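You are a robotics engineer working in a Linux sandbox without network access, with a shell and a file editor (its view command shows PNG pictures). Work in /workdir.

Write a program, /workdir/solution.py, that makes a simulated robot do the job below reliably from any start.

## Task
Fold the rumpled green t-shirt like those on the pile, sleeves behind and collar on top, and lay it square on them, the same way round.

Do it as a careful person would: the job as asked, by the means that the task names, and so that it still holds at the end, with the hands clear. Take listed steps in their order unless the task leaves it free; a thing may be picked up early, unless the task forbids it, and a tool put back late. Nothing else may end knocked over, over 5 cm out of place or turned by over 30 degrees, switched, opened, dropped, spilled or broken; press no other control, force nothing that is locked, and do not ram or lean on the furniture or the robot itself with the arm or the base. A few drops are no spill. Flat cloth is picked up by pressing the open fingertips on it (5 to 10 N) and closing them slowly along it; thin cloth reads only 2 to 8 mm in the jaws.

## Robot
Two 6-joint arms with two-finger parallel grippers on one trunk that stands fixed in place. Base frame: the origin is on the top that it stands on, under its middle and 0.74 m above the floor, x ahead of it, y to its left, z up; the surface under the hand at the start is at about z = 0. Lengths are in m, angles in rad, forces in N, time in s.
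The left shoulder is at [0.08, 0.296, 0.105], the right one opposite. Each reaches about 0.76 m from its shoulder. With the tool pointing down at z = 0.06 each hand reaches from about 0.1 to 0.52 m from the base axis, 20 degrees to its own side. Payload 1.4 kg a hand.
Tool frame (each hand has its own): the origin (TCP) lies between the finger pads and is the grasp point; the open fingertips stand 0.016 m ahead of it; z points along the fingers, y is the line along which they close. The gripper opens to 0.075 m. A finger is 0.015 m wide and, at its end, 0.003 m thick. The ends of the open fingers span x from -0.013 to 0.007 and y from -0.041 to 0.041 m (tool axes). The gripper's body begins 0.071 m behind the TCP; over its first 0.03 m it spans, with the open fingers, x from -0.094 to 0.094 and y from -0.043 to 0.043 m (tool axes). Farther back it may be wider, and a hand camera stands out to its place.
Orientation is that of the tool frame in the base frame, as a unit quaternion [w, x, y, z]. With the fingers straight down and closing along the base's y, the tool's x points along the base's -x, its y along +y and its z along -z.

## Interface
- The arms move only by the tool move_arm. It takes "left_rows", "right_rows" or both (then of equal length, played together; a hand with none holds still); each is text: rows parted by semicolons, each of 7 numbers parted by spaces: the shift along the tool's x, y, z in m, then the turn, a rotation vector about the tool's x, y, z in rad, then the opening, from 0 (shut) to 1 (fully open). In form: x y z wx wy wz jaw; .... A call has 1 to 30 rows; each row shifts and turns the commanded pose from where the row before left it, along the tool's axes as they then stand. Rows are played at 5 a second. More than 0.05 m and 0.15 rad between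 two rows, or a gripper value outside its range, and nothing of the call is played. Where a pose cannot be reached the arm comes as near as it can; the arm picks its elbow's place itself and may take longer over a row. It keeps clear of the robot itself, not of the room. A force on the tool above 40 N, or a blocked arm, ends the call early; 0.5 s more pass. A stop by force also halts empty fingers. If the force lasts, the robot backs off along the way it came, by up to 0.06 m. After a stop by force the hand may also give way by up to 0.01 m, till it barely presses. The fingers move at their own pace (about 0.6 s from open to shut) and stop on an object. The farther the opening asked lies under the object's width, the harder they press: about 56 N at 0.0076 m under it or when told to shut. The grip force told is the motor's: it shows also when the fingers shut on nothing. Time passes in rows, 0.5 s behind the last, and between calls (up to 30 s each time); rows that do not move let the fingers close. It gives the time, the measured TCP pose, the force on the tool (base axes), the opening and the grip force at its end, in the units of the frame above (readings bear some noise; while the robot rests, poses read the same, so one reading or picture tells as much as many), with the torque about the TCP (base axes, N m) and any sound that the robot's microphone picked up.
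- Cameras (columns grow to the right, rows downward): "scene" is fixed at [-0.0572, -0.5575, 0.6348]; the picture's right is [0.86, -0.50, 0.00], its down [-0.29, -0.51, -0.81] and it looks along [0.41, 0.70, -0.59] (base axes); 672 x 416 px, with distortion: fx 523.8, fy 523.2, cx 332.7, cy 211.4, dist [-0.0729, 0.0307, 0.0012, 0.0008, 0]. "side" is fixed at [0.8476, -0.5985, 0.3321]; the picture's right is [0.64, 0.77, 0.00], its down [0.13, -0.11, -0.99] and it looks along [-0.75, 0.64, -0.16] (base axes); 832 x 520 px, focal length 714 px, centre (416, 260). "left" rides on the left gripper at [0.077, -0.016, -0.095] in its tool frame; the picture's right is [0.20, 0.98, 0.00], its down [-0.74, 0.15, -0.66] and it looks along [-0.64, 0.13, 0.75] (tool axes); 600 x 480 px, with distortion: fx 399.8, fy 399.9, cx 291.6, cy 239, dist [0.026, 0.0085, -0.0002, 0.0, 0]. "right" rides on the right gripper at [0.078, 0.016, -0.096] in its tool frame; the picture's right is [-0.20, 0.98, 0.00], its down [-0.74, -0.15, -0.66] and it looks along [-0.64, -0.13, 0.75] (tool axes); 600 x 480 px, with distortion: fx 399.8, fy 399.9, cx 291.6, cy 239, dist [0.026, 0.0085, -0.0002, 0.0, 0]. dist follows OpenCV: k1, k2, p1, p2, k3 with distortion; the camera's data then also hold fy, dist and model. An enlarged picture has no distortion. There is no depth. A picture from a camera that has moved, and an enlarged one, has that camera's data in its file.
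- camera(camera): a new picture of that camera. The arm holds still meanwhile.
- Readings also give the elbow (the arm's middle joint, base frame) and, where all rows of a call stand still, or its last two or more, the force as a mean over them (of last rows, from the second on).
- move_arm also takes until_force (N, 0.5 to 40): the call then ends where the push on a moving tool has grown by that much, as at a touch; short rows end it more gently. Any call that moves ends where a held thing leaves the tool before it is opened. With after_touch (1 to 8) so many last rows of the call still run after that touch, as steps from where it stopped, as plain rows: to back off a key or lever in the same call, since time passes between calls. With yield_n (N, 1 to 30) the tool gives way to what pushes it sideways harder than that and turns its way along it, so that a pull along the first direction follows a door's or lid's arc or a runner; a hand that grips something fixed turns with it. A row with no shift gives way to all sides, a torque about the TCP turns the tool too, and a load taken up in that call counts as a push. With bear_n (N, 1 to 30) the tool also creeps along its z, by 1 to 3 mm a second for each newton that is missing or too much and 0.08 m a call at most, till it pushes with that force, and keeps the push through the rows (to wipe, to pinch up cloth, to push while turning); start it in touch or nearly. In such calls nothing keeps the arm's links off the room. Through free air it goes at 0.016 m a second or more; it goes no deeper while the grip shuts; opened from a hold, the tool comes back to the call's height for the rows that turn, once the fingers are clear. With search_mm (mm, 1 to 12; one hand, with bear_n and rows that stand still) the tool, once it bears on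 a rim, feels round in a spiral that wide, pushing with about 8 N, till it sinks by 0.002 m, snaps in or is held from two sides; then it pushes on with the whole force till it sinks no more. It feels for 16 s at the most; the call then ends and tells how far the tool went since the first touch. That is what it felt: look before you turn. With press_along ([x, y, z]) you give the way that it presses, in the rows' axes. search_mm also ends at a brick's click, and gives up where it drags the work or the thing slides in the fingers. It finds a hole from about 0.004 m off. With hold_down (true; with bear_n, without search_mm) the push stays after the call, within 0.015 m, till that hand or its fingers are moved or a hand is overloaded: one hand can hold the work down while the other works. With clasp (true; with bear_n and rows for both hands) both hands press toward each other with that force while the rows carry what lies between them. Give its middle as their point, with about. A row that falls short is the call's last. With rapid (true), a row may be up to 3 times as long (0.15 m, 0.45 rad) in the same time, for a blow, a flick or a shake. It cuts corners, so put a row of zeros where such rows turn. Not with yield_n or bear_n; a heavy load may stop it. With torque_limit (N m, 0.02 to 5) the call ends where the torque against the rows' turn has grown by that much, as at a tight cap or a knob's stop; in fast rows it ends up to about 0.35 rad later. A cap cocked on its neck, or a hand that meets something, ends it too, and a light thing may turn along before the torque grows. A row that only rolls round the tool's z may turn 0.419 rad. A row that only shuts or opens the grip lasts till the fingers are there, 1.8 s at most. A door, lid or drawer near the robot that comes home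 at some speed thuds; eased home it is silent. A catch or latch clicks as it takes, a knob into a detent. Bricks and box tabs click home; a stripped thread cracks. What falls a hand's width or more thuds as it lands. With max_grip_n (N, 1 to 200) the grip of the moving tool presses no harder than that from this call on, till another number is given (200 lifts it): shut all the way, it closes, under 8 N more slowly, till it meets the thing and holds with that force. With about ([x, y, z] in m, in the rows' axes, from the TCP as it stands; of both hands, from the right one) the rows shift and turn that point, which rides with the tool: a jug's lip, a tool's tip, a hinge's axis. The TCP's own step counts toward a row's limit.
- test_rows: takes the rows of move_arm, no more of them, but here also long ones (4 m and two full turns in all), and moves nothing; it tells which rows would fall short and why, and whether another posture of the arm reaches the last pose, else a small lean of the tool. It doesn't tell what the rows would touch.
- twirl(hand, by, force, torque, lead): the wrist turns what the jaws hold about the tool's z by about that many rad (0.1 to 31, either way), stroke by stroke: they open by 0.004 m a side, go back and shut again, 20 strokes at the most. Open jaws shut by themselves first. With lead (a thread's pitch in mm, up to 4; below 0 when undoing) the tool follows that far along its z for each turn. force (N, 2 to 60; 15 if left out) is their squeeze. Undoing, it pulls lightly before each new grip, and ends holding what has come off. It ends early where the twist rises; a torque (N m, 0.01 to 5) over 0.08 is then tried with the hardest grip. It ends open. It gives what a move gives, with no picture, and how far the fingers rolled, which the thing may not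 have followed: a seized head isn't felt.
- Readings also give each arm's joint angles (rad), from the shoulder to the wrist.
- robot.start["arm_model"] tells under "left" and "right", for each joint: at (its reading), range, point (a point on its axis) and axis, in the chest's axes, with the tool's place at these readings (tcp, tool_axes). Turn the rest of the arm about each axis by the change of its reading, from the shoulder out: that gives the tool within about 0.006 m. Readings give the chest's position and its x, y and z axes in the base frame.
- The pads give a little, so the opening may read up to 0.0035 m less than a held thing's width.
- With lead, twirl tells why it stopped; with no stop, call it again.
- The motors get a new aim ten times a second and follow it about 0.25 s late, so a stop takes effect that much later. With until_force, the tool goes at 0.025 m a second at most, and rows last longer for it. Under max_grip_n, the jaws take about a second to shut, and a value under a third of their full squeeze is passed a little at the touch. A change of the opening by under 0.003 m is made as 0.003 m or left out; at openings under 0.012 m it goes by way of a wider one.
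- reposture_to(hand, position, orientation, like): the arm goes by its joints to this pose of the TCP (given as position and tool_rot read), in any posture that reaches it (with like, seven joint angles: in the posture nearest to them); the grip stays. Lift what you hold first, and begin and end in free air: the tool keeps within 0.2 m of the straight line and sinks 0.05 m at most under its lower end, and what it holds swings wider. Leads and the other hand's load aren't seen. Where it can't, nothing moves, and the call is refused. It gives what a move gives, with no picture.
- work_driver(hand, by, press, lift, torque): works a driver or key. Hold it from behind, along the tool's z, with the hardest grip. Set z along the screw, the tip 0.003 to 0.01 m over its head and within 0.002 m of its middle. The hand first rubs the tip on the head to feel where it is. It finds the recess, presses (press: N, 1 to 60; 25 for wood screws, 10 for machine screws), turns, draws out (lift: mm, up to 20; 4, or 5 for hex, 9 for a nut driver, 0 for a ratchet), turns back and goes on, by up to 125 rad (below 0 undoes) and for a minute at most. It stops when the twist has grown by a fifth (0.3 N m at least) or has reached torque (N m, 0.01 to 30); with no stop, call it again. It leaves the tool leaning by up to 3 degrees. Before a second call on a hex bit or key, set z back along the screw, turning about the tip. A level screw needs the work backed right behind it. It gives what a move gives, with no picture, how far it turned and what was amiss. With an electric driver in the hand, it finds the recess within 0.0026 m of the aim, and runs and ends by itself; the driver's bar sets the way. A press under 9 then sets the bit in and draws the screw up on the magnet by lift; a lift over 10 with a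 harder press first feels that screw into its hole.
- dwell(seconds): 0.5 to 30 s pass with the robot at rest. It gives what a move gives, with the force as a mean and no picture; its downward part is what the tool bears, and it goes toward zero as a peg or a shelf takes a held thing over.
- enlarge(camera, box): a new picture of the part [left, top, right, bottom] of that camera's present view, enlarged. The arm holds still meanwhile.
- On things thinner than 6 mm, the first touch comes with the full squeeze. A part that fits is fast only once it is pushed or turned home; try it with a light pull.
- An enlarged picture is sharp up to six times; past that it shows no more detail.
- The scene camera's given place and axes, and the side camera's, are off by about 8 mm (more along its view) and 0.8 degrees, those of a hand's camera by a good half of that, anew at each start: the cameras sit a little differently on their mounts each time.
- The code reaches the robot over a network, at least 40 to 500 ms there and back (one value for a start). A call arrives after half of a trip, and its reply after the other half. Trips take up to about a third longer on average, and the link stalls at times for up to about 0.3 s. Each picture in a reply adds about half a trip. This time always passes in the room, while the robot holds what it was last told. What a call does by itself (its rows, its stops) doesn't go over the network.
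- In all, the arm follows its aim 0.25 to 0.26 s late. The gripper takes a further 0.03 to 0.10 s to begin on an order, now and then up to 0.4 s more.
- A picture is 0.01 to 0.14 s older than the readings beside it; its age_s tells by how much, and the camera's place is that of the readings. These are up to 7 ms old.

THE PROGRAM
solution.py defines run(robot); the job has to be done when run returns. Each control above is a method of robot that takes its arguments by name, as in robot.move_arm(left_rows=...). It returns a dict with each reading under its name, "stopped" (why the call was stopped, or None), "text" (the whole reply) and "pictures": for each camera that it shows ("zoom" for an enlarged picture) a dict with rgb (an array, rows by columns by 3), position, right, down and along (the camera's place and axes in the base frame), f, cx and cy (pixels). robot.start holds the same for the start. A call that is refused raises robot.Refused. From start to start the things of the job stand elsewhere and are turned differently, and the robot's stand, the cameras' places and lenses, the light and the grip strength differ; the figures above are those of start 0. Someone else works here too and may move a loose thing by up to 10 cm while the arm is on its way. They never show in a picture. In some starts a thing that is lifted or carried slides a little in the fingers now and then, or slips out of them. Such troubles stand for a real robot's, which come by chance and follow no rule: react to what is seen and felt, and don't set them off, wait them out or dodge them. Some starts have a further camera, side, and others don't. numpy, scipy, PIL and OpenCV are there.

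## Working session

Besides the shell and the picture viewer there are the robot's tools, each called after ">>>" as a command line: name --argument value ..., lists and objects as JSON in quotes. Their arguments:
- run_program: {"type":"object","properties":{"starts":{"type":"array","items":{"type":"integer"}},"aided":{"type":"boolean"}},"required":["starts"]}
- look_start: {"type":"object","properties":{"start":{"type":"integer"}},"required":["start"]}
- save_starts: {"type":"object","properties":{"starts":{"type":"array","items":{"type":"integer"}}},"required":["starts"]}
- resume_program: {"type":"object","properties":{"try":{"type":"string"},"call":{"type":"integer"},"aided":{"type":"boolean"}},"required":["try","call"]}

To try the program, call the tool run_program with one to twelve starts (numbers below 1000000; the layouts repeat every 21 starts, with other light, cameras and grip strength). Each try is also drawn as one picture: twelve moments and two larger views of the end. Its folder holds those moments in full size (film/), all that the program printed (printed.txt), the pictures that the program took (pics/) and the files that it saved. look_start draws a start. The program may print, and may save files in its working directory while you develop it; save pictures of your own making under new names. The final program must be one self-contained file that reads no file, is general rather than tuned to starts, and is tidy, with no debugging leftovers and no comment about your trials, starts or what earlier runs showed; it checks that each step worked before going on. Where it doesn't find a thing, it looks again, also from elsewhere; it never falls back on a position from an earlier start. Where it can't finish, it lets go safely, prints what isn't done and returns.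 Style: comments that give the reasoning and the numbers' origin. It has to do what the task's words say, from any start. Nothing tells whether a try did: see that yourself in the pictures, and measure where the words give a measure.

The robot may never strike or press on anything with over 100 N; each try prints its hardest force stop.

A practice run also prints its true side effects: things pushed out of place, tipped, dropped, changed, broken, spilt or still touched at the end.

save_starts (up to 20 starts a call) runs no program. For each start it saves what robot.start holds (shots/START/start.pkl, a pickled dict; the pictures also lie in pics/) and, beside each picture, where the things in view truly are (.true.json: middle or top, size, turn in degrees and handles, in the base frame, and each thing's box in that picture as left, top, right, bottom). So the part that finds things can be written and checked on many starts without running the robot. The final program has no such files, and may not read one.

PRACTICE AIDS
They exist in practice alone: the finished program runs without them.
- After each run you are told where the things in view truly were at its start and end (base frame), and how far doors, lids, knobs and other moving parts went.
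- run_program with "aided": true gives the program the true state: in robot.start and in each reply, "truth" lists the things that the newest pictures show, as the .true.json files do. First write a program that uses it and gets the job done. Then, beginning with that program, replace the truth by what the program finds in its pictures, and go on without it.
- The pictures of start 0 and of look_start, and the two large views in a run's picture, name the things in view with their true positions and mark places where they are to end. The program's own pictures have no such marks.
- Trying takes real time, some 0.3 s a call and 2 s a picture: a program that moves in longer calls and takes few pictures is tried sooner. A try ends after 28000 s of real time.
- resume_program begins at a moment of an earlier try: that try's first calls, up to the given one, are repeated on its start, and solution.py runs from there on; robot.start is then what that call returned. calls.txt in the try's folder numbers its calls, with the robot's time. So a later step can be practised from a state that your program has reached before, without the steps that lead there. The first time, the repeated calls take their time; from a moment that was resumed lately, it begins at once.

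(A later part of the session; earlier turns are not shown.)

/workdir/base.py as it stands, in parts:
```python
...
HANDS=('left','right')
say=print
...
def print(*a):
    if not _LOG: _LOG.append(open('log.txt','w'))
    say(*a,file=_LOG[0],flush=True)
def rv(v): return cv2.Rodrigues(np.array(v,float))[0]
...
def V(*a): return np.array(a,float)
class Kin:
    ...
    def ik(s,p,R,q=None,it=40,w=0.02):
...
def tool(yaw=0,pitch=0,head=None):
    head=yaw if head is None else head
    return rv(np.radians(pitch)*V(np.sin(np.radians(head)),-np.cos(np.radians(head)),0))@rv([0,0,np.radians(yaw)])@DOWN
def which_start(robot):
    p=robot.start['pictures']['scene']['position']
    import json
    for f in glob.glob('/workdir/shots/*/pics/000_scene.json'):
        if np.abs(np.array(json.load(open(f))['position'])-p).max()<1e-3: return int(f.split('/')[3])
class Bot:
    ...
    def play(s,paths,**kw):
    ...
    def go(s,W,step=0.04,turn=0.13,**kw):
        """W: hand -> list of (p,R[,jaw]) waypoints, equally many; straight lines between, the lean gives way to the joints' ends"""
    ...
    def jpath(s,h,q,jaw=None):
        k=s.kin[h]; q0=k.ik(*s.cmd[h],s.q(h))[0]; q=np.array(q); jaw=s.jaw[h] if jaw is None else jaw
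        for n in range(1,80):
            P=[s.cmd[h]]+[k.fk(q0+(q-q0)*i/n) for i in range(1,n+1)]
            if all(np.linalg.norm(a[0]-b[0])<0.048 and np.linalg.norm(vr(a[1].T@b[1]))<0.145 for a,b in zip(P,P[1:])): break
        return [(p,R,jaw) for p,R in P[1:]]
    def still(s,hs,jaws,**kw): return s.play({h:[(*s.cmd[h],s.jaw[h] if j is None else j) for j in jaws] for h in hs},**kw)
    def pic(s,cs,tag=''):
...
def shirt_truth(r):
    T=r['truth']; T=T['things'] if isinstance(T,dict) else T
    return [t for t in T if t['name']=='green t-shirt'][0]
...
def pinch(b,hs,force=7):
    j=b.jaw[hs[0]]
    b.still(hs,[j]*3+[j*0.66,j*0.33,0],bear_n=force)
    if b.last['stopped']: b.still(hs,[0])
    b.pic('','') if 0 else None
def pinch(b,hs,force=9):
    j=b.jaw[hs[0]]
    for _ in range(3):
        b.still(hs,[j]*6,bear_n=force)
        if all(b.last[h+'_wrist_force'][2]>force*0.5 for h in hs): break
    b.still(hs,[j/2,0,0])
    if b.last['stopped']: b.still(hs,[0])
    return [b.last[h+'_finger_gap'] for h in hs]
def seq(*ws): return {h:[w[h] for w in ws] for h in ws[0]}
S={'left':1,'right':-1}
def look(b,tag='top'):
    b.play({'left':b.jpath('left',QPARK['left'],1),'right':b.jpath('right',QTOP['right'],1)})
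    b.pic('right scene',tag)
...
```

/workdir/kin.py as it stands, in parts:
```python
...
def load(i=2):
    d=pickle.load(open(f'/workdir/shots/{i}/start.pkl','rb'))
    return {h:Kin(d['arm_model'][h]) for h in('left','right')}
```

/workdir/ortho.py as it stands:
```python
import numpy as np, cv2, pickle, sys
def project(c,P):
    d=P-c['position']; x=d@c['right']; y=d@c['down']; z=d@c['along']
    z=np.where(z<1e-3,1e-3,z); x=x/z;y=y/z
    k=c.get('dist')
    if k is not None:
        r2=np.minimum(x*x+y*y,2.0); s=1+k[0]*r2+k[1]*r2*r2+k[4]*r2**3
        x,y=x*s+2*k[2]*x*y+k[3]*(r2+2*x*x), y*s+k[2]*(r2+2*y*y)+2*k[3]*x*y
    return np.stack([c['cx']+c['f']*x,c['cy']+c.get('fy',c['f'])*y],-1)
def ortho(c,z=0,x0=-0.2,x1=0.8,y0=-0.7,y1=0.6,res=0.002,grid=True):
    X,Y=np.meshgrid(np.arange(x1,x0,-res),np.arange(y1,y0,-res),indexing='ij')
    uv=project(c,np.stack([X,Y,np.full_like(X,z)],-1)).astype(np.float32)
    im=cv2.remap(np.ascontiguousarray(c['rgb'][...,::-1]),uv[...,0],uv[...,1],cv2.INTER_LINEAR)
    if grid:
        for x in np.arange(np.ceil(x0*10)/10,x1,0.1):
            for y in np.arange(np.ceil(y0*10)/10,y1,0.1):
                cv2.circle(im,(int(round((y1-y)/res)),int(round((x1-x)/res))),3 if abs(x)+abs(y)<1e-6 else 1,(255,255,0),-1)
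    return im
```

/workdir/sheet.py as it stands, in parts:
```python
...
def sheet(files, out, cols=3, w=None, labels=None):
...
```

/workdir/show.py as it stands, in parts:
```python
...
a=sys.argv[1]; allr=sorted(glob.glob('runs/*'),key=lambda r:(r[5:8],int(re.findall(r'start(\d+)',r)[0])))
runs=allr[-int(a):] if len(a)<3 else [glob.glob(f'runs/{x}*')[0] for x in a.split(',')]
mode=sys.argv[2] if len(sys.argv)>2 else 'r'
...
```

View /workdir/v/a.png

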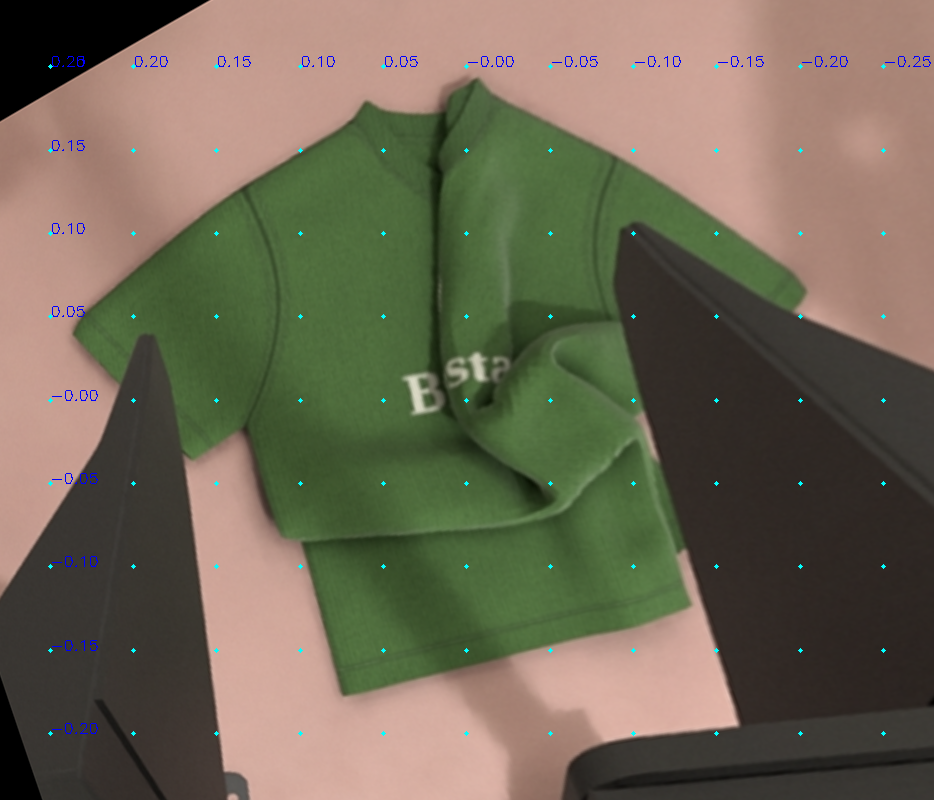

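```bash
cd /workdir; cat >> base.py <<'E'
BASE={'left':V(0.06,0.3,0),'right':V(0.06,-0.3,0)}
def U(deg): return V(np.cos(np.radians(deg)),np.sin(np.radians(deg)),0)
def hd(v): return np.degrees(np.arctan2(v[1],v[0]))
def need(h,p):
    r=np.linalg.norm((p-BASE[h])[:2])
    return max(np.interp(p[2],[0.12,0.2,0.3,0.4,0.45,0.5],[0,13,33,56,67,77]),np.interp(r,[0.43,0.55,0.65,0.7],[0,22,47,60]))
def ori(h,p,yaw,lean=0,head=None):
    return tool(yaw,max(lean,need(h,p)),hd(p-BASE[h]) if head is None else head)
def pile_truth(r):
    T=r['truth']; T=T['things'] if isinstance(T,dict) else T
    P=[t for t in T if t['name'].startswith('folded')]
    return max(P,key=lambda t:t['centre'][2]) if P else None
def known(k):
    import json
    T=[t for f in glob.glob(f'/workdir/shots/{k%21}/pics/*.true.json') for t in json.load(open(f))['things']]
    return shirt_truth({'truth':T}),pile_truth({'truth':T})
E
python - <<'E'
exec(open('/workdir/base.py').read())
for k in range(21): p=known(k)[1]; say(k,p and (p['centre'],p['yaw']))
E
cat > e8.py <<'E'
def hang_lay(b,t,psi=80,start=V(0.28,-0.17,0),run=0.40):
    c=V(*t['centre'][:2],0); a=hd(np.array(t['neck'])-c); A=rv([0,0,np.radians(a)])
    G={'left':c+A@[0.130,0.094,0],'right':c+A@[0.138,-0.062,0]}
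    Rg={h:tool(a-S[h]*45,25) for h in HANDS}
    b.go({h:[(G[h]+[0,0,0.09],Rg[h],0.5),(G[h]+[0,0,0.03],Rg[h])] for h in HANDS})
    g=pinch(b,HANDS)
    def W(c,z,a,hw=0.095,rel=40):
        P={h:V(c[0],c[1],z)+S[h]*hw*U(a+90) for h in HANDS}
        return {h:(P[h],ori(h,P[h],np.clip(a-S[h]*rel,-90,95 if h=='right' else 15),25)) for h in HANDS}
    m=(G['left']+G['right'])/2; m=(m+V(0.33,0,0))/2
    b.go(seq({h:(G[h]+[0,0,0.08],None) for h in HANDS},W(m,0.28,a/2),W(V(0.36,-0.03,0),0.48,20)),step=0.045)
    b.pic('scene','hang')
    b.go(seq(W(V(0.32,-0.13,0),0.47,55),W(start,0.46,psi),W(start,0.41,psi)),step=0.03)
    b.pic('scene','hang2')
    b.go(seq(*[W(start+U(psi)*run*f,0.41-0.375*f,psi) for f in(0.25,0.5,0.75,1)]),step=0.035)
    b.still(HANDS,[0.5])
    b.go({h:[(b.cmd[h][0]+[0,0,0.10],None)] for h in HANDS})
    return g
def zdrape(b,t,w=0.5,zrev=0.15,span=0.37,x0=0.29,y0=0.02):
    O=np.array(t['own_corners'])*[1,1,0]; n=V(*t['neck'][:2],0)
    hm=(O[0]+O[1])/2; e=(n-hm)/np.linalg.norm(n-hm); l=V(-e[1],e[0],0); a=hd(e)
    eh=(O[1]-O[0])/np.linalg.norm(O[1]-O[0])
    G={'left':n+0.088*l-0.02*e,'right':O[0]+0.063*eh+0.02*e}
    print('G',G,np.linalg.norm(G['left']-G['right']),a)
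    Rg={'left':tool(a,0),'right':tool(a,0)}
    b.play({'left':b.jpath('left',b.kin['left'].ik(G['left']+[0,0,0.12],Rg['left'],V(0,0,1.5,1.3,1.5,-1.5))[0],w),'right':b.jpath('right',b.kin['right'].ik(G['right']+[0,0,0.12],Rg['right'])[0],w)})
    b.go({h:[(G[h]+[0,0,0.03],Rg[h])] for h in HANDS})
    b.pic('left right','pre')
    g=pinch(b,HANDS)
    def W(x,z,pit):
        R=tool(90,pit,0)
        return {h:(V(x,y0+S[h]*span/2,z)-0.016*R[:,2],R) for h in HANDS}
    b.go(seq({h:(G[h]+[0,0,0.06],None) for h in HANDS},W(0.31,0.2,25),W(x0+0.03,0.37,55),W(x0,0.36,55)),step=0.04)
    b.pic('scene right','side')
    top=0.335-w*0.0375; d=top-zrev; xe=x0+d-(0.185-w*0.0375)
    b.go(seq(W(x0,top,45),W(x0+d,zrev,30)),step=0.02)
    b.pic('scene right','rev')
    b.go(seq(W((x0+d+xe)/2,zrev*0.62,30),W(xe,0.012,35)),step=0.02)
    b.pic('scene right','laid')
    b.still(HANDS,[0.3])
    b.go({h:[(b.cmd[h][0]-0.04*b.cmd[h][1][:,2],None),(b.cmd[h][0]-0.04*b.cmd[h][1][:,2]+[0,0,0.08],None)] for h in HANDS},step=0.02)
    return g,xe
def to_pile(b,t,pile,w=0.6):
    n=V(*t['neck'][:2],0); h='right'; G=n-V(0,0.215,0); R=tool(0,0)
    b.play({h:b.jpath(h,b.kin[h].ik(G+[0,0,0.12],R)[0],w)})
    b.go({h:[(G+[0,0,0.035],R)]})
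    g=pinch(b,[h])
    a=pile['yaw']+90; C=V(*pile['centre'][:2],0.042); L=0.225-w*0.0375
    def W(u,z,pit):
        R=tool(a-90,pit,a); return (C+u*U(a)+z*Z-0.016*R[:,2],R)
    b.go({h:[(G+[0,0,0.15],R),(G+[0,0,0.32],ori(h,G+[0,0,0.32],0))]},step=0.03)
    b.pic('scene','half')
    b.go({h:[W(0.114,L+0.06,40),W(0.114,L,35)]},step=0.025)
    b.pic('scene','over')
    b.go({h:[W(0.114-L/2,L*0.55,25),W(0.114-L,0.015,25)]},step=0.02)
    b.still([h],[0.3])
    b.go({h:[(b.cmd[h][0]-0.04*b.cmd[h][1][:,2],None),(b.cmd[h][0]-0.04*b.cmd[h][1][:,2]+[0,0,0.1],None,1)]},step=0.02)
    b.go({h:[(C+[0,0,0.17],ori(h,C+[0,0,0.17],a-90))]})
    b.pic('right scene','end')
    return g
def run(robot):
    b=Bot(robot); k=which_start(robot); t,pile=known(k)
    g=hang_lay(b,t); look(b,'flat'); say(g,b.tl)
    g=zdrape(b,b.truth,zrev=[0.14,0.165][k%2]); look(b,'strip'); say(g,b.tl)
    g=to_pile(b,b.truth,pile or dict(yaw=-89,centre=[0.248,-0.467])); say(g,b.tl)
E
cat base.py e8.py > solution.py
```

```text
0 ([0.506, -0.296, 0.031], -44.0)
1 ([0.506, -0.296, 0.031], -44.0)
2 ([0.248, -0.467, 0.031], -89.0)
3 ([0.298, -0.417, 0.031], -89.0)
4 ([0.541, -0.331, 0.031], -44.0)
5 ([0.506, -0.296, 0.031], -44.0)
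6 ([0.506, -0.296, 0.031], -44.0)
7 ([0.506, -0.296, 0.031], -44.0)
8 ([0.506, -0.296, 0.031], -44.0)
9 ([0.198, -0.517, 0.031], -89.0)
10 ([0.298, -0.417, 0.031], -89.0)
11 ([0.541, -0.331, 0.031], -44.0)
12 ([0.506, -0.296, 0.031], -44.0)
13 ([0.506, -0.296, 0.031], -44.0)
14 ([0.506, -0.296, 0.031], -44.0)
15 ([0.506, -0.296, 0.031], -44.0)
16 ([0.298, -0.417, 0.031], -89.0)
17 ([0.198, -0.517, 0.031], -89.0)
18 ([0.506, -0.296, 0.031], -44.0)
19 ([0.298, -0.417, 0.031], -89.0)
20 ([0.506, -0.296, 0.031], -44.0)
```

>>> run_program --starts '[0,1,2,3,11,19]' --aided true

```text
start 0: the program ran to its end; ended at 103 s after 48 calls; force stops 0; side effects: none; picture: runs/012_start0/film.png
truly, at the start (base frame, m): green t-shirt middle [0.252, 0.024, 0.009], its own corners (two of the hem, then the upper outer ends) [[0.054, 0.009, 0.002], [0.245, -0.136, 0.002], [0.403, -0.12, 0.002], [0.18, 0.248, 0.003]], the middle of its top edge [0.404, 0.105, 0.002], 64% lying open; folded green t-shirt middle [0.506, -0.296, 0.031], turned -44.0 degrees; folded green t-shirt middle [0.519, -0.294, 0.01], turned -46.0 degrees
truly, at the end (base frame, m): green t-shirt middle [0.536, -0.264, 0.066], its own corners (two of the hem, then the upper outer ends) [[0.559, -0.253, 0.053], [0.517, -0.271, 0.043], [0.582, -0.242, 0.048], [0.615, -0.23, 0.045]], the middle of its top edge [0.639, -0.214, 0.052], 23% lying open; folded green t-shirt middle [0.504, -0.297, 0.031], turned -44.0 degrees; folded green t-shirt middle [0.518, -0.295, 0.01], turned -47.0 degrees
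[0.0024, 0.0019] own [[0.203, -0.128, 0.012], [0.34, -0.142, 0.002], [0.471, 0.078, 0.026], [0.199, 0.131, 0.001]] neck [0.36, 0.248, 0.002] open 0.73 top 0.04
([0.0032, 0.0022], 0.3) own [[0.354, -0.144, 0.009], [0.403, -0.173, 0.002], [0.356, 0.048, 0.001], [0.38, 0.193, 0.001]] neck [0.387, 0.218, 0.019] open 0.39 top 0.05
[0.0043] own [[0.559, -0.253, 0.053], [0.517, -0.271, 0.043], [0.582, -0.242, 0.048], [0.615, -0.23, 0.045]] neck [0.639, -0.214, 0.052] open 0.23 top 0.112

start 1: the program ran to its end; ended at 94 s after 48 calls; force stops 0; side effects: none; picture: runs/012_start1/film.png
truly, at the start (base frame, m): green t-shirt middle [0.238, 0.058, 0.009], its own corners (two of the hem, then the upper outer ends) [[0.043, 0.021, 0.002], [0.248, -0.102, 0.002], [0.404, -0.069, 0.002], [0.142, 0.273, 0.003]], the middle of its top edge [0.38, 0.155, 0.002], 63% lying open; folded green t-shirt middle [0.506, -0.296, 0.031], turned -44.0 degrees; folded green t-shirt middle [0.519, -0.294, 0.01], turned -46.0 degrees
truly, at the end (base frame, m): green t-shirt middle [0.521, -0.275, 0.06], its own corners (two of the hem, then the upper outer ends) [[0.541, -0.249, 0.043], [0.563, -0.236, 0.043], [0.498, -0.164, 0.015], [0.577, -0.252, 0.059]], the middle of its top edge [0.63, -0.238, 0.029], 23% lying open; folded green t-shirt middle [0.504, -0.298, 0.031], turned -43.0 degrees; folded green t-shirt middle [0.516, -0.295, 0.01], turned -46.0 degrees
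[0.0029, 0.0021] own [[0.15, -0.136, 0.002], [0.362, -0.153, 0.025], [0.501, 0.082, 0.003], [0.237, 0.173, 0.001]] neck [0.355, 0.263, 0.002] open 0.78 top 0.035
([0.0008, 0.0029], 0.275) own [[0.339, -0.19, 0.012], [0.351, -0.177, 0.001], [0.299, 0.131, 0.001], [0.36, 0.159, 0.009]] neck [0.374, 0.233, 0.006] open 0.39 top 0.039
[0.0069] own [[0.541, -0.249, 0.043], [0.563, -0.236, 0.043], [0.498, -0.164, 0.015], [0.577, -0.252, 0.059]] neck [0.63, -0.238, 0.029] open 0.23 top 0.094

start 2: the program ran to its end; ended at 106 s after 48 calls; force stops 0; side effects: none; picture: runs/012_start2/film.png
truly, at the start (base frame, m): green t-shirt middle [0.291, -0.058, 0.009], its own corners (two of the hem, then the upper outer ends) [[0.174, 0.104, 0.002], [0.151, -0.135, 0.002], [0.247, -0.262, 0.002], [0.444, 0.121, 0.003]], the middle of its top edge [0.44, -0.145, 0.002], 63% lying open; folded green t-shirt middle [0.248, -0.467, 0.031], turned -89.0 degrees; folded green t-shirt middle [0.259, -0.474, 0.01], turned -91.0 degrees
truly, at the end (base frame, m): green t-shirt middle [0.276, -0.463, 0.061], its own corners (two of the hem, then the upper outer ends) [[0.327, -0.384, 0.053], [0.321, -0.467, 0.043], [0.374, -0.43, 0.001], [0.342, -0.481, 0.062]], the middle of its top edge [0.363, -0.516, 0.047], 24% lying open; folded green t-shirt middle [0.248, -0.467, 0.031], turned -89.0 degrees; folded green t-shirt middle [0.259, -0.474, 0.01], turned -91.0 degrees
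[0.003, 0.0033] own [[0.151, -0.151, 0.002], [0.35, -0.173, 0.008], [0.482, 0.066, 0.004], [0.243, 0.16, 0.001]] neck [0.357, 0.252, 0.002] open 0.75 top 0.026
([0.0024, 0.0033], 0.3) own [[0.346, -0.197, 0.007], [0.35, -0.185, 0.001], [0.301, 0.147, 0.001], [0.355, 0.155, 0.005]] neck [0.382, 0.234, 0.006] open 0.4 top 0.039
[0.0045] own [[0.327, -0.384, 0.053], [0.321, -0.467, 0.043], [0.374, -0.43, 0.001], [0.342, -0.481, 0.062]] neck [0.363, -0.516, 0.047] open 0.24 top 0.097

start 3: the program ran to its end; ended at 104 s after 47 calls; force stops 1, the hardest at 40 N; side effects: none; picture: runs/012_start3/film.png
truly, at the start (base frame, m): green t-shirt middle [0.274, -0.023, 0.009], its own corners (two of the hem, then the upper outer ends) [[0.162, 0.141, 0.002], [0.131, -0.097, 0.002], [0.224, -0.226, 0.002], [0.432, 0.151, 0.003]], the middle of its top edge [0.42, -0.115, 0.002], 64% lying open; folded green t-shirt middle [0.298, -0.417, 0.031], turned -89.0 degrees; folded green t-shirt middle [0.309, -0.424, 0.01], turned -91.0 degrees
truly, at the end (base frame, m): green t-shirt middle [0.346, 0.058, 0.011], its own corners (two of the hem, then the upper outer ends) [[0.276, -0.134, 0.002], [0.435, -0.123, 0.002], [0.348, 0.08, 0.001], [0.317, 0.178, 0.009]], the middle of its top edge [0.434, 0.215, 0.012], 47% lying open; folded green t-shirt middle [0.298, -0.417, 0.031], turned -89.0 degrees
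[0.003, 0.0] own [[0.149, -0.127, 0.013], [0.263, -0.015, 0.008], [0.25, -0.088, 0.006], [0.229, 0.161, 0.007]] neck [0.308, 0.149, 0.003] open 0.38 top 0.051
([0.0041, 0.0033], 0.275) own [[0.276, -0.134, 0.002], [0.435, -0.123, 0.002], [0.348, 0.08, 0.001], [0.317, 0.178, 0.009]] neck [0.434, 0.215, 0.012] open 0.47 top 0.05
[0.0] own [[0.276, -0.134, 0.002], [0.435, -0.123, 0.002], [0.348, 0.08, 0.001], [0.317, 0.178, 0.009]] neck [0.434, 0.215, 0.012] open 0.47 top 0.05

start 11: the program ran to its end; ended at 92 s after 48 calls; force stops 0; side effects: none; picture: runs/012_start11/film.png
truly, at the start (base frame, m): green t-shirt middle [0.269, -0.09, 0.009], its own corners (two of the hem, then the upper outer ends) [[0.076, -0.136, 0.002], [0.287, -0.249, 0.002], [0.441, -0.209, 0.002], [0.163, 0.12, 0.003]], the middle of its top edge [0.407, 0.014, 0.002], 64% lying open; folded green t-shirt middle [0.541, -0.331, 0.031], turned -44.0 degrees; folded green t-shirt middle [0.554, -0.329, 0.01], turned -46.0 degrees
truly, at the end (base frame, m): green t-shirt middle [0.546, -0.318, 0.063], its own corners (two of the hem, then the upper outer ends) [[0.546, -0.264, 0.047], [0.63, -0.274, 0.046], [0.524, -0.253, 0.047], [0.613, -0.282, 0.07]], the middle of its top edge [0.644, -0.272, 0.051], 22% lying open; folded green t-shirt middle [0.54, -0.332, 0.031], turned -44.0 degrees; folded green t-shirt middle [0.553, -0.329, 0.01], turned -46.0 degrees
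[0.0028, 0.0018] own [[0.133, -0.127, 0.004], [0.391, -0.173, 0.011], [0.524, 0.093, 0.002], [0.215, 0.138, 0.001]] neck [0.338, 0.257, 0.002] open 0.81 top 0.028
([0.0028, 0.0024], 0.275) own [[0.309, -0.19, 0.002], [0.367, -0.203, 0.002], [0.31, 0.12, 0.001], [0.386, 0.144, 0.008]] neck [0.374, 0.22, 0.012] open 0.46 top 0.04
[0.0056] own [[0.546, -0.264, 0.047], [0.63, -0.274, 0.046], [0.524, -0.253, 0.047], [0.613, -0.282, 0.07]] neck [0.644, -0.272, 0.051] open 0.22 top 0.093

start 19: the program ran to its end; ended at 95 s after 48 calls; force stops 0; side effects: none; picture: runs/012_start19/film.png
truly, at the start (base frame, m): green t-shirt middle [0.3, 0.038, 0.009], its own corners (two of the hem, then the upper outer ends) [[0.129, 0.14, 0.002], [0.202, -0.089, 0.002], [0.341, -0.167, 0.002], [0.37, 0.263, 0.003]], the middle of its top edge [0.471, 0.017, 0.002], 64% lying open; folded green t-shirt middle [0.298, -0.417, 0.031], turned -89.0 degrees; folded green t-shirt middle [0.309, -0.424, 0.01], turned -91.0 degrees
truly, at the end (base frame, m): green t-shirt middle [0.332, -0.381, 0.056], its own corners (two of the hem, then the upper outer ends) [[0.325, -0.368, 0.043], [0.393, -0.414, 0.044], [0.367, -0.312, 0.039], [0.367, -0.312, 0.001]], the middle of its top edge [0.435, -0.446, 0.038], 25% lying open; folded green t-shirt middle [0.298, -0.417, 0.031], turned -89.0 degrees
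[0.0031, 0.0] own [[0.151, -0.132, 0.005], [0.255, 0.012, 0.004], [0.248, -0.075, 0.008], [0.195, 0.162, 0.001]] neck [0.304, 0.16, 0.014] open 0.37 top 0.041
([0.0036, 0.0034], 0.275) own [[0.291, -0.182, 0.002], [0.424, -0.177, 0.001], [0.328, 0.055, 0.001], [0.32, 0.122, 0.006]] neck [0.394, 0.196, 0.016] open 0.49 top 0.039
[0.0047] own [[0.325, -0.368, 0.043], [0.393, -0.414, 0.044], [0.367, -0.312, 0.039], [0.367, -0.312, 0.001]] neck [0.435, -0.446, 0.038] open 0.25 top 0.089
```

```bash
cd /workdir; python show.py 012_start0,012_start1,012_start2,012_start11 r "(right_flat|right_side|right_rev|right_laid|right_strip|right_end)" 6 1950; cp v/a.png v/b.png;  python show.py 012_start0,012_start1,012_start2,012_start11 r "(scene_hang|scene_side|scene_rev|scene_laid|scene_half|scene_over|scene_end)" 8 2000
```

```text
['runs/012_start0', 'runs/012_start19', 'runs/012_start2', 'runs/012_start11'] 24
['runs/012_start0', 'runs/012_start19', 'runs/012_start2', 'runs/012_start11'] 32
```

View /workdir/v/b.png

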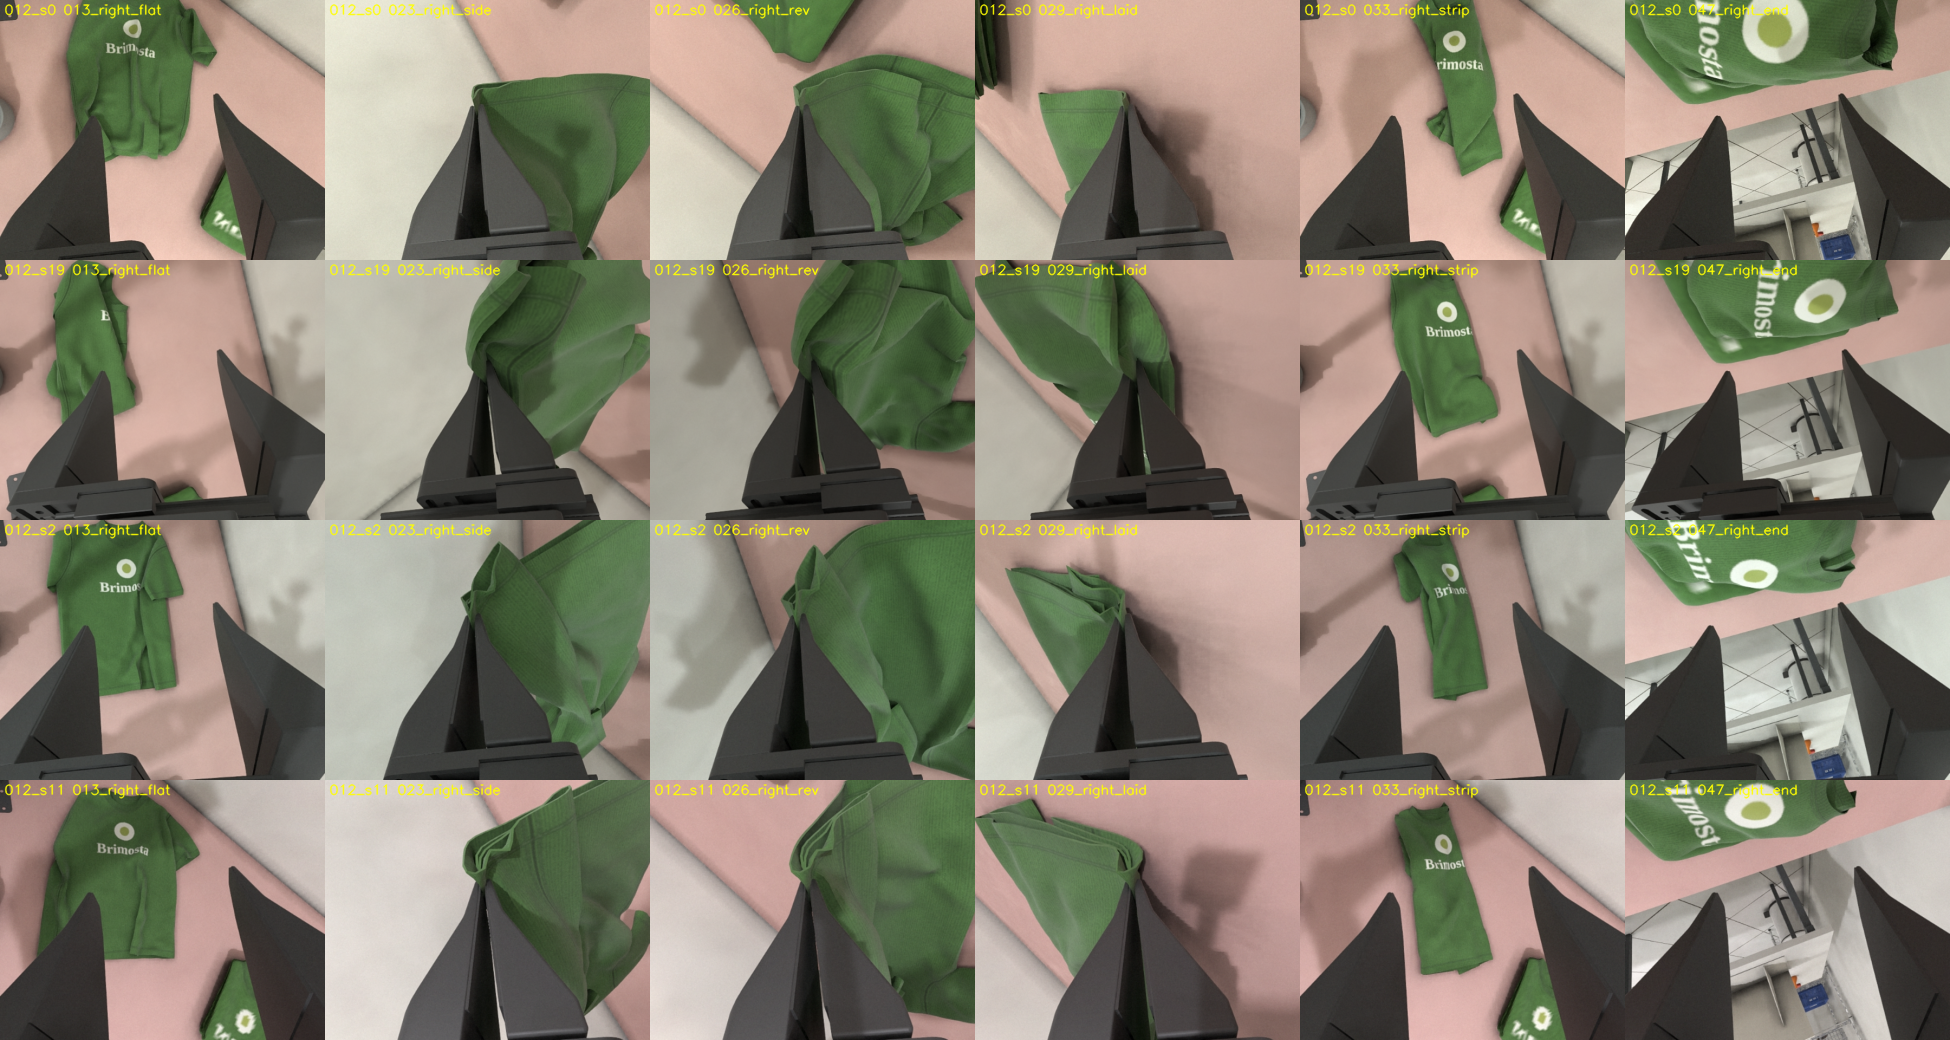

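View /workdir/v/a.png

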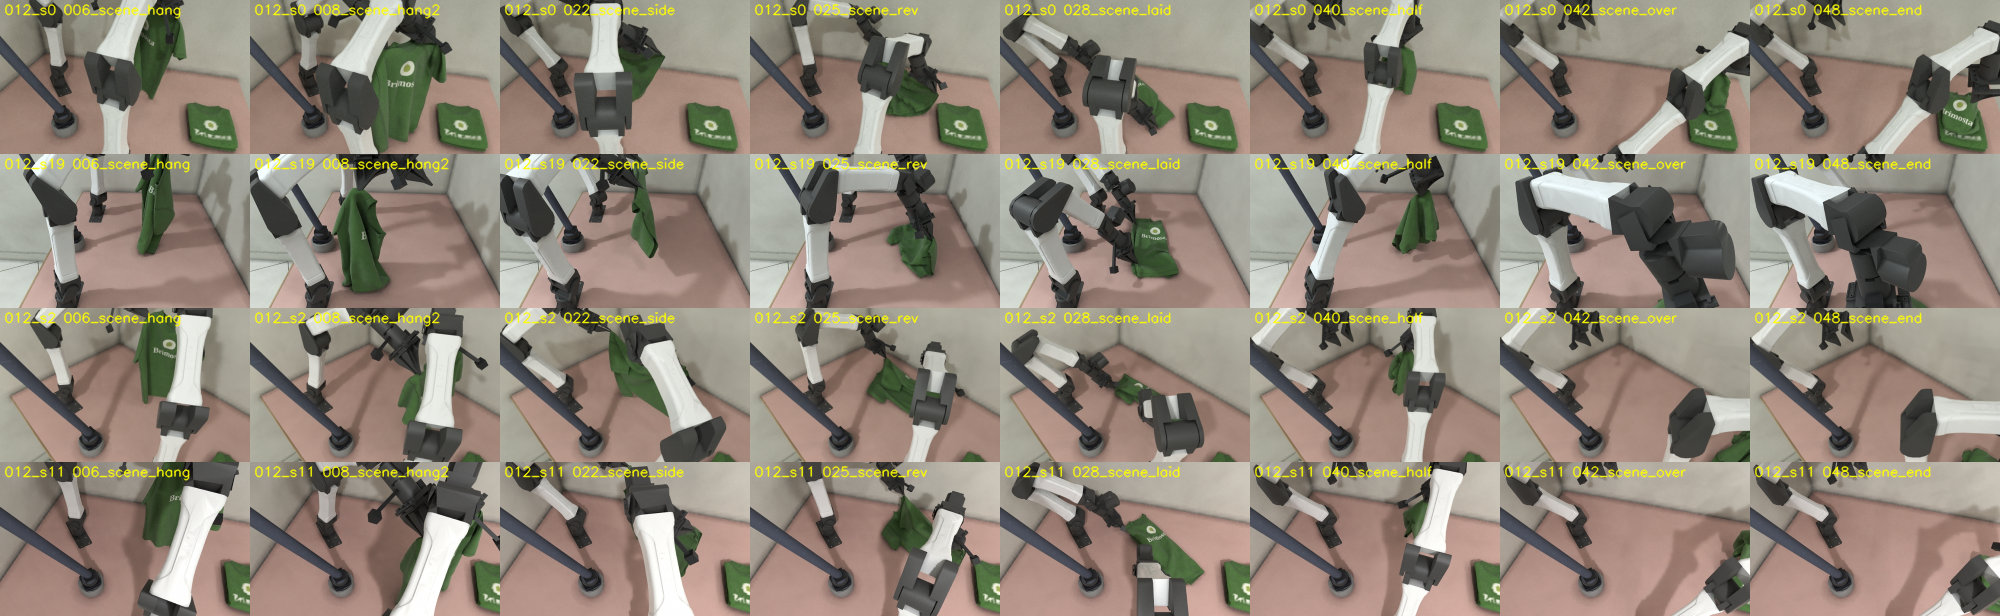

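```bash
cd /workdir; sed -i "s#glob.glob(f'runs/{x}\*')\[0\]#glob.glob(f'runs/{x}')[0]#" show.py; cat > ends.py <<'E'
import sys,glob,re,cv2
from sheet import sheet
runs=sorted(glob.glob(f'runs/{sys.argv[1]}_*'),key=lambda r:int(re.findall(r'start(\d+)',r)[0]))
ims=[cv2.imread(r+'/film.png')[600:] for r in runs]
sheet(ims,'v/a.png',int(sys.argv[2]) if len(sys.argv)>2 else 2,int(sys.argv[3]) if len(sys.argv)>3 else 950,[r[5:] for r in runs])
E
python ends.py 012; cat sheet.py; cut -c1-170 runs/012_start11/log.txt
```

```text
import sys, cv2, numpy as np
def sheet(files, out, cols=3, w=None, labels=None):
    ims=[cv2.imread(f) if isinstance(f,str) else f for f in files]
    if w is None: w=ims[0].shape[1]
    ims=[cv2.resize(i,(w,int(i.shape[0]*w/i.shape[1])),interpolation=cv2.INTER_AREA) for i in ims]
    h=max(i.shape[0] for i in ims)
    rows=(len(ims)+cols-1)//cols
    S=np.zeros((rows*h,cols*w,3),np.uint8)
    for k,i in enumerate(ims):
        r,c=divmod(k,cols); S[r*h:r*h+i.shape[0],c*w:c*w+w]=i
        l=labels[k] if labels else (files[k][-28:] if isinstance(files[k],str) else str(k))
        cv2.putText(S,l,(c*w+4,r*h+14),0,0.45,(0,255,255),1,cv2.LINE_AA)
    cv2.imwrite(out,S)
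if __name__=='__main__':
    sheet(sys.argv[4:],sys.argv[1],int(sys.argv[2]),int(sys.argv[3]))
[1] real 2 clock 3.5 rows 14  
     l [0.317 0.061 0.034] err [ 1. -2.  4.] [-1. -0. -0.] F [1.5, -1.4, 1.3] gap 0.0371 0.0
     r [ 0.418 -0.059  0.036] err [ 1. -3.  6.] [-0. -0. -0.] F [0.0, -0.2, 1.1] gap 0.0381 0.0
[2] real 6 clock 5.3 rows 6 {'bear_n': 9} 
     l [0.327 0.058 0.018] err [ 11.  -6. -12.] [-1. -1. -0.] F [-2.9, 0.6, 4.3] gap 0.0371 0.0
     r [ 0.42  -0.051  0.02 ] err [  3.   5. -10.] [ 0. -1. -0.] F [0.0, -1.5, 2.7] gap 0.0381 0.1
[3] real 14 clock 7.1 rows 6 {'bear_n': 9} 
     l [0.333 0.055 0.018] err [ 6. -3. -1.] [-1. -1.  0.] F [-5.1, 3.1, 7.8] gap 0.0367 0.0
     r [ 0.426 -0.045  0.019] err [ 6.  6. -1.] [ 1. -1. -1.] F [-1.7, -3.7, 6.7] gap 0.0378 0.0
[4] real 53 clock 13.6 rows 3  
     l [0.339 0.049 0.018] err [ 7. -6.  0.] [-1. -1. -0.] F [-1.6, 0.9, 7.2] gap 0.0028 37.5
     r [ 0.426 -0.038  0.018] err [-1.  7. -1.] [ 1. -0.  1.] F [-2.4, -1.9, 5.3] gap 0.0018 11.7
[5] real 23 clock 16.8 rows 13  
     l [0.339 0.05  0.449] err [ 11. -10. -31.] [3. 3. 0.] F [1.0, 0.7, -2.2] gap 0.0024 36.5
     r [ 0.4   -0.105  0.453] err [  7.  14. -27.] [-2.  3.  1.] F [0.4, 0.2, -0.7] gap 0.0018 11.4
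       hang own [[0.305, 0.067, 0.038], [0.372, -0.044, 0.051], [0.406, -0.167, 0.305], [0.371, 0.075, 0.288]] neck [0.415, -0.008, 0.419] open 0.14 top 0.458
[7] real 22 clock 20.5 rows 14  
     l [ 0.202 -0.157  0.392] err [ 15.  -3. -18.] [1. 0. 2.] F [2.3, -1.7, 6.3] gap 0.0021 35.1
     r [ 0.375 -0.178  0.395] err [  2.   9. -15.] [-2.  1.  1.] F [-1.5, -1.7, -0.4] gap 0.0018 11.6
       hang2 own [[0.169, -0.22, 0.002], [0.352, -0.233, 0.002], [0.379, -0.234, 0.25], [0.17, -0.133, 0.233]] neck [0.28, -0.159, 0.376] open 0.15 top 0.401
   ik gave way (mm,deg) {'left': [0.0, 0.0], 'right': [0.0, 6.0]}
[9] real 30 clock 24.7 rows 16  
     l [0.258 0.244 0.026] err [ 2.  3. -8.] [1. 1. 0.] F [2.0, -0.7, -0.2] gap 0.0021 35.0
     r [0.437 0.216 0.023] err [ -6.   8. -12.] [1. 0. 1.] F [3.1, 5.4, 2.7] gap 0.0018 11.3
[10] real 5 clock 25.8 rows 1  
     l [0.257 0.244 0.026] err [ 1.  3. -9.] [1. 1. 0.] F [2.5, -1.1, 1.2] gap 0.0371 0.0
     r [0.441 0.218 0.03 ] err [-2. 10. -5.] [ 1. -1.  1.] F [4.2, 6.0, 3.3] gap 0.0374 0.1
   ik gave way (mm,deg) {'left': [0.0, 0.0], 'right': [0.0, 8.0]}
[11] real 4 clock 27.0 rows 3  
     l [0.254 0.242 0.122] err [ -2.   2. -14.] [ 2.  2. -0.] F [0.4, 1.2, -2.7] gap 0.0371 0.1
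     r [0.437 0.212 0.098] err [ -6.   5. -37.] [-2.  2.  0.] F [-3.5, -3.7, -1.2] gap 0.0378 0.1
[12] real 4 clock 32.5 rows 23  
     l [0.243 0.242 0.298] err [  8.  -5. -10.] [ 2.  2. -0.] F [-1.0, -0.4, 0.0] gap 0.0749 0.0
     r [ 0.248 -0.111  0.396] err [  6.   9. -14.] [-2.  1.  1.] F [0.7, 1.8, 3.1] gap 0.0745 0.0
       flat own [[0.133, -0.127, 0.004], [0.391, -0.173, 0.011], [0.524, 0.093, 0.002], [0.215, 0.138, 0.001]] neck [0.338, 0.257, 0.002] open 0.81 top 0.028
G {'left': array([0.24782405, 0.25349305, 0.        ]), 'right': array([ 0.19869309, -0.118398  ,  0.        ])} 0.3751223828966525 79.42284900352041
[15] real 3 clock 38.1 rows 23  
     l [0.246 0.255 0.113] err [-2.  2. -7.] [ 2.  1. -0.] F [0.4, 0.1, 1.1] gap 0.0381 0.1
     r [ 0.196 -0.116  0.108] err [ -2.   3. -12.] [-1.  2.  0.] F [-1.0, -1.8, 0.3] gap 0.0378 0.1
[16] real 2 clock 39.3 rows 3  
     l [0.248 0.258 0.023] err [-0.  4. -7.] [2. 1. 0.] F [0.4, -2.4, 2.1] gap 0.0381 0.1
     r [ 0.192 -0.116  0.02 ] err [ -7.   2. -10.] [-1.  2.  1.] F [-0.6, -0.1, 6.2] gap 0.0378 0.1
       pre own [[0.133, -0.127, 0.005], [0.391, -0.174, 0.011], [0.524, 0.093, 0.002], [0.215, 0.138, 0.001]] neck [0.338, 0.257, 0.002] open 0.81 top 0.029
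[19] real 9 clock 41.5 rows 6 {'bear_n': 9} 
     l [0.248 0.257 0.019] err [  1.   4. -11.] [ 1.  1. -0.] F [-0.6, -0.4, 10.1] gap 0.0378 0.0
     r [ 0.192 -0.116  0.019] err [ -7.   2. -11.] [-1.  1.  1.] F [1.1, 1.2, 9.4] gap 0.0378 0.1
[20] real 39 clock 48.0 rows 3  
     l [0.256 0.255 0.019] err [ 8. -2. -0.] [-1. -2.  0.] F [1.8, -0.2, 7.7] gap 0.0028 17.4
     r [ 0.194 -0.116  0.019] err [ 2. -0. -0.] [ 0. -1.  0.] F [0.6, 1.1, 9.8] gap 0.0024 56.0
[21] real 17 clock 51.2 rows 13  
     l [0.279 0.202 0.359] err [  2.  -3. -10.] [ 0.  1. -0.] F [0.9, 1.2, 2.2] gap 0.0028 16.2
     r [ 0.279 -0.158  0.354] err [  2.   7. -15.] [-0.  1.  0.] F [0.9, 2.6, 3.8] gap 0.0024 56.5
       side own [[0.285, -0.183, 0.315], [0.27, -0.187, 0.146], [0.292, 0.127, 0.02], [0.258, 0.162, 0.213]] neck [0.303, 0.216, 0.265] open 0.18 top 0.359
       side own [[0.285, -0.183, 0.315], [0.279, -0.189, 0.145], [0.276, 0.131, 0.02], [0.281, 0.157, 0.211]] neck [0.296, 0.216, 0.266] open 0.18 top 0.359
[24] real 13 clock 55.0 rows 14  
     l [0.429 0.206 0.164] err [ -4.   1. -15.] [1. 2. 0.] F [-4.9, 0.7, -2.4] gap 0.0024 15.0
     r [ 0.429 -0.168  0.167] err [ -4.  -3. -12.] [-0.  0. -0.] F [-3.3, -2.4, -2.6] gap 0.0024 55.5
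       rev own [[0.431, -0.192, 0.122], [0.375, -0.204, 0.002], [0.315, 0.12, 0.001], [0.394, 0.149, 0.019]] neck [0.436, 0.22, 0.06] open 0.4 top 0.168
[27] real 15 clock 58.8 rows 13  
     l [0.267 0.205 0.019] err [ 1.  0. -6.] [ 0.  0. -0.] F [0.9, 0.5, 1.9] gap 0.0024 15.7
     r [ 0.268 -0.164  0.018] err [ 2.  1. -7.] [-0. -1.  0.] F [0.7, -0.3, 3.7] gap 0.0024 56.0
       laid own [[0.306, -0.191, 0.002], [0.367, -0.203, 0.002], [0.31, 0.12, 0.001], [0.385, 0.145, 0.009]] neck [0.372, 0.22, 0.011] open 0.45 top 0.04
[30] real 6 clock 60.1 rows 1  
     l [0.268 0.206 0.02 ] err [ 2.  1. -6.] [ 0. -0.  0.] F [-0.4, -0.4, 1.7] gap 0.0227 0.1
     r [ 0.27  -0.164  0.019] err [ 4.  1. -6.] [-0. -2.  0.] F [-0.2, -0.1, 4.3] gap 0.0224 0.0
[31] real 4 clock 61.6 rows 8  stopped in row 5 (left hand): the arm was blocked (upper arm on someth
     l [0.24  0.207 0.044] err [ -3.   2. -94.] [1. 2. 0.] F [1.5, 2.1, 1.1] gap 0.0227 0.0
     r [ 0.242 -0.169  0.044] err [ -1.  -4. -93.] [-1.  1.  0.] F [-0.5, -0.4, 1.1] gap 0.0224 0.1
     >> the left upper arm leant on something, up to 62 N
     >> hardest press of base, trunk or arm so far: 61 N
     >> stops so far: 1
[32] real 3 clock 67.3 rows 25  
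     l [0.236 0.249 0.309] err [0. 1. 0.] [-0. -0.  0.] F [0.0, -0.2, -0.4] gap 0.0749 0.0
     r [ 0.243 -0.116  0.404] err [ 1.  3. -6.] [-1. -0.  0.] F [0.8, -0.3, -4.1] gap 0.0745 0.1
     >> the left upper arm leant on something, up to 10 N
     >> hardest press of base, trunk or arm so far: 61 N
     >> stops so far: 1
       strip own [[0.309, -0.19, 0.002], [0.367, -0.203, 0.002], [0.31, 0.12, 0.001], [0.386, 0.144, 0.008]] neck [0.374, 0.22, 0.012] open 0.46 top 0.04
[35] real 2 clock 71.1 rows 14  
     r [0.372 0.002 0.12 ] err [-2. -3.  1.] [ 0.  0. -0.] F [-0.6, -0.4, 1.8] gap 0.0444 0.0
     >> hardest press of base, trunk or arm so far: 61 N
     >> stops so far: 1
[36] real 2 clock 72.3 rows 3  
     r [0.375 0.005 0.039] err [ 1. -0.  4.] [ 0. -0. -0.] F [-2.4, -2.8, 1.0] gap 0.0444 0.1
     >> hardest press of base, trunk or arm so far: 61 N
     >> stops so far: 1
[37] real 9 clock 74.2 rows 6 {'bear_n': 9} 
     r [0.374 0.005 0.022] err [  0.   0. -13.] [ 0. -0. -0.] F [3.6, 3.1, 6.0] gap 0.0444 0.1
     >> hardest press of base, trunk or arm so far: 61 N
     >> stops so far: 1
[38] real 12 clock 76.2 rows 3  
     r [0.374 0.005 0.022] err [-1. -1.  1.] [0. 0. 0.] F [-2.0, -2.3, 3.7] gap 0.0056 34.2
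     >> hardest press of base, trunk or arm so far: 61 N
     >> stops so far: 1
   ik gave way (mm,deg) {'right': [0.0, 11.0]}
[39] real 16 clock 79.0 rows 11  
     r [0.374 0.004 0.297] err [  0.  -1. -23.] [-2.  2. -0.] F [3.5, 3.0, 4.0] gap 0.0049 56.4
     >> hardest press of base, trunk or arm so far: 61 N
     >> stops so far: 1
       half own [[0.375, 0.002, 0.085], [0.439, 0.01, 0.093], [0.317, 0.01, 0.117], [0.435, 0.028, 0.133]] neck [0.461, 0.044, 0.105] open 0.13 top 0.313
   ik gave way (mm,deg) {'right': [8.0, 21.0]}
[41] real 22 clock 83.5 rows 18  
     r [ 0.612 -0.257  0.245] err [  1.  -2. -10.] [-1.  0.  0.] F [-3.5, 1.3, -2.1] gap 0.0046 56.3
     >> hardest press of base, trunk or arm so far: 61 N
     >> stops so far: 1
       over own [[0.585, -0.235, 0.043], [0.644, -0.264, 0.037], [0.558, -0.214, 0.078], [0.659, -0.254, 0.078]] neck [0.686, -0.254, 0.047] open 0.12 top 0.252
   ik gave way (mm,deg) {'right': [0.0, 4.0]}
[43] real 21 clock 87.2 rows 14  
     r [ 0.486 -0.394  0.07 ] err [11.  6. -2.] [ 1. -2.  0.] F [5.1, -1.2, 2.7] gap 0.0046 56.2
     >> hardest press of base, trunk or arm so far: 61 N
     >> stops so far: 1
[44] real 6 clock 88.2 rows 1  
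     r [ 0.479 -0.397  0.065] err [ 4.  2. -7.] [ 0. -0.  0.] F [0.0, 1.2, 0.1] gap 0.0227 0.3
     >> hardest press of base, trunk or arm so far: 61 N
     >> stops so far: 1
   ik gave way (mm,deg) {'right': [0.0, 7.0]}
[45] real 6 clock 90.2 rows 7  
     r [ 0.465 -0.411  0.191] err [  2.   0. -16.] [-1.  1.  0.] F [-1.8, 1.3, -1.8] gap 0.0749 0.1
     >> hardest press of base, trunk or arm so far: 61 N
     >> stops so far: 1
   ik gave way (mm,deg) {'right': [0.0, 11.0]}
[46] real 1 clock 91.5 rows 3  
     r [ 0.537 -0.329  0.204] err [-4.  2. -8.] [-0.  1.  0.] F [-2.4, 0.0, -1.4] gap 0.0749 0.0
     >> hardest press of base, trunk or arm so far: 61 N
     >> stops so far: 1
       end own [[0.546, -0.264, 0.047], [0.63, -0.274, 0.046], [0.524, -0.253, 0.047], [0.613, -0.282, 0.07]] neck [0.644, -0.272, 0.051] open 0.22 top 0.093
```

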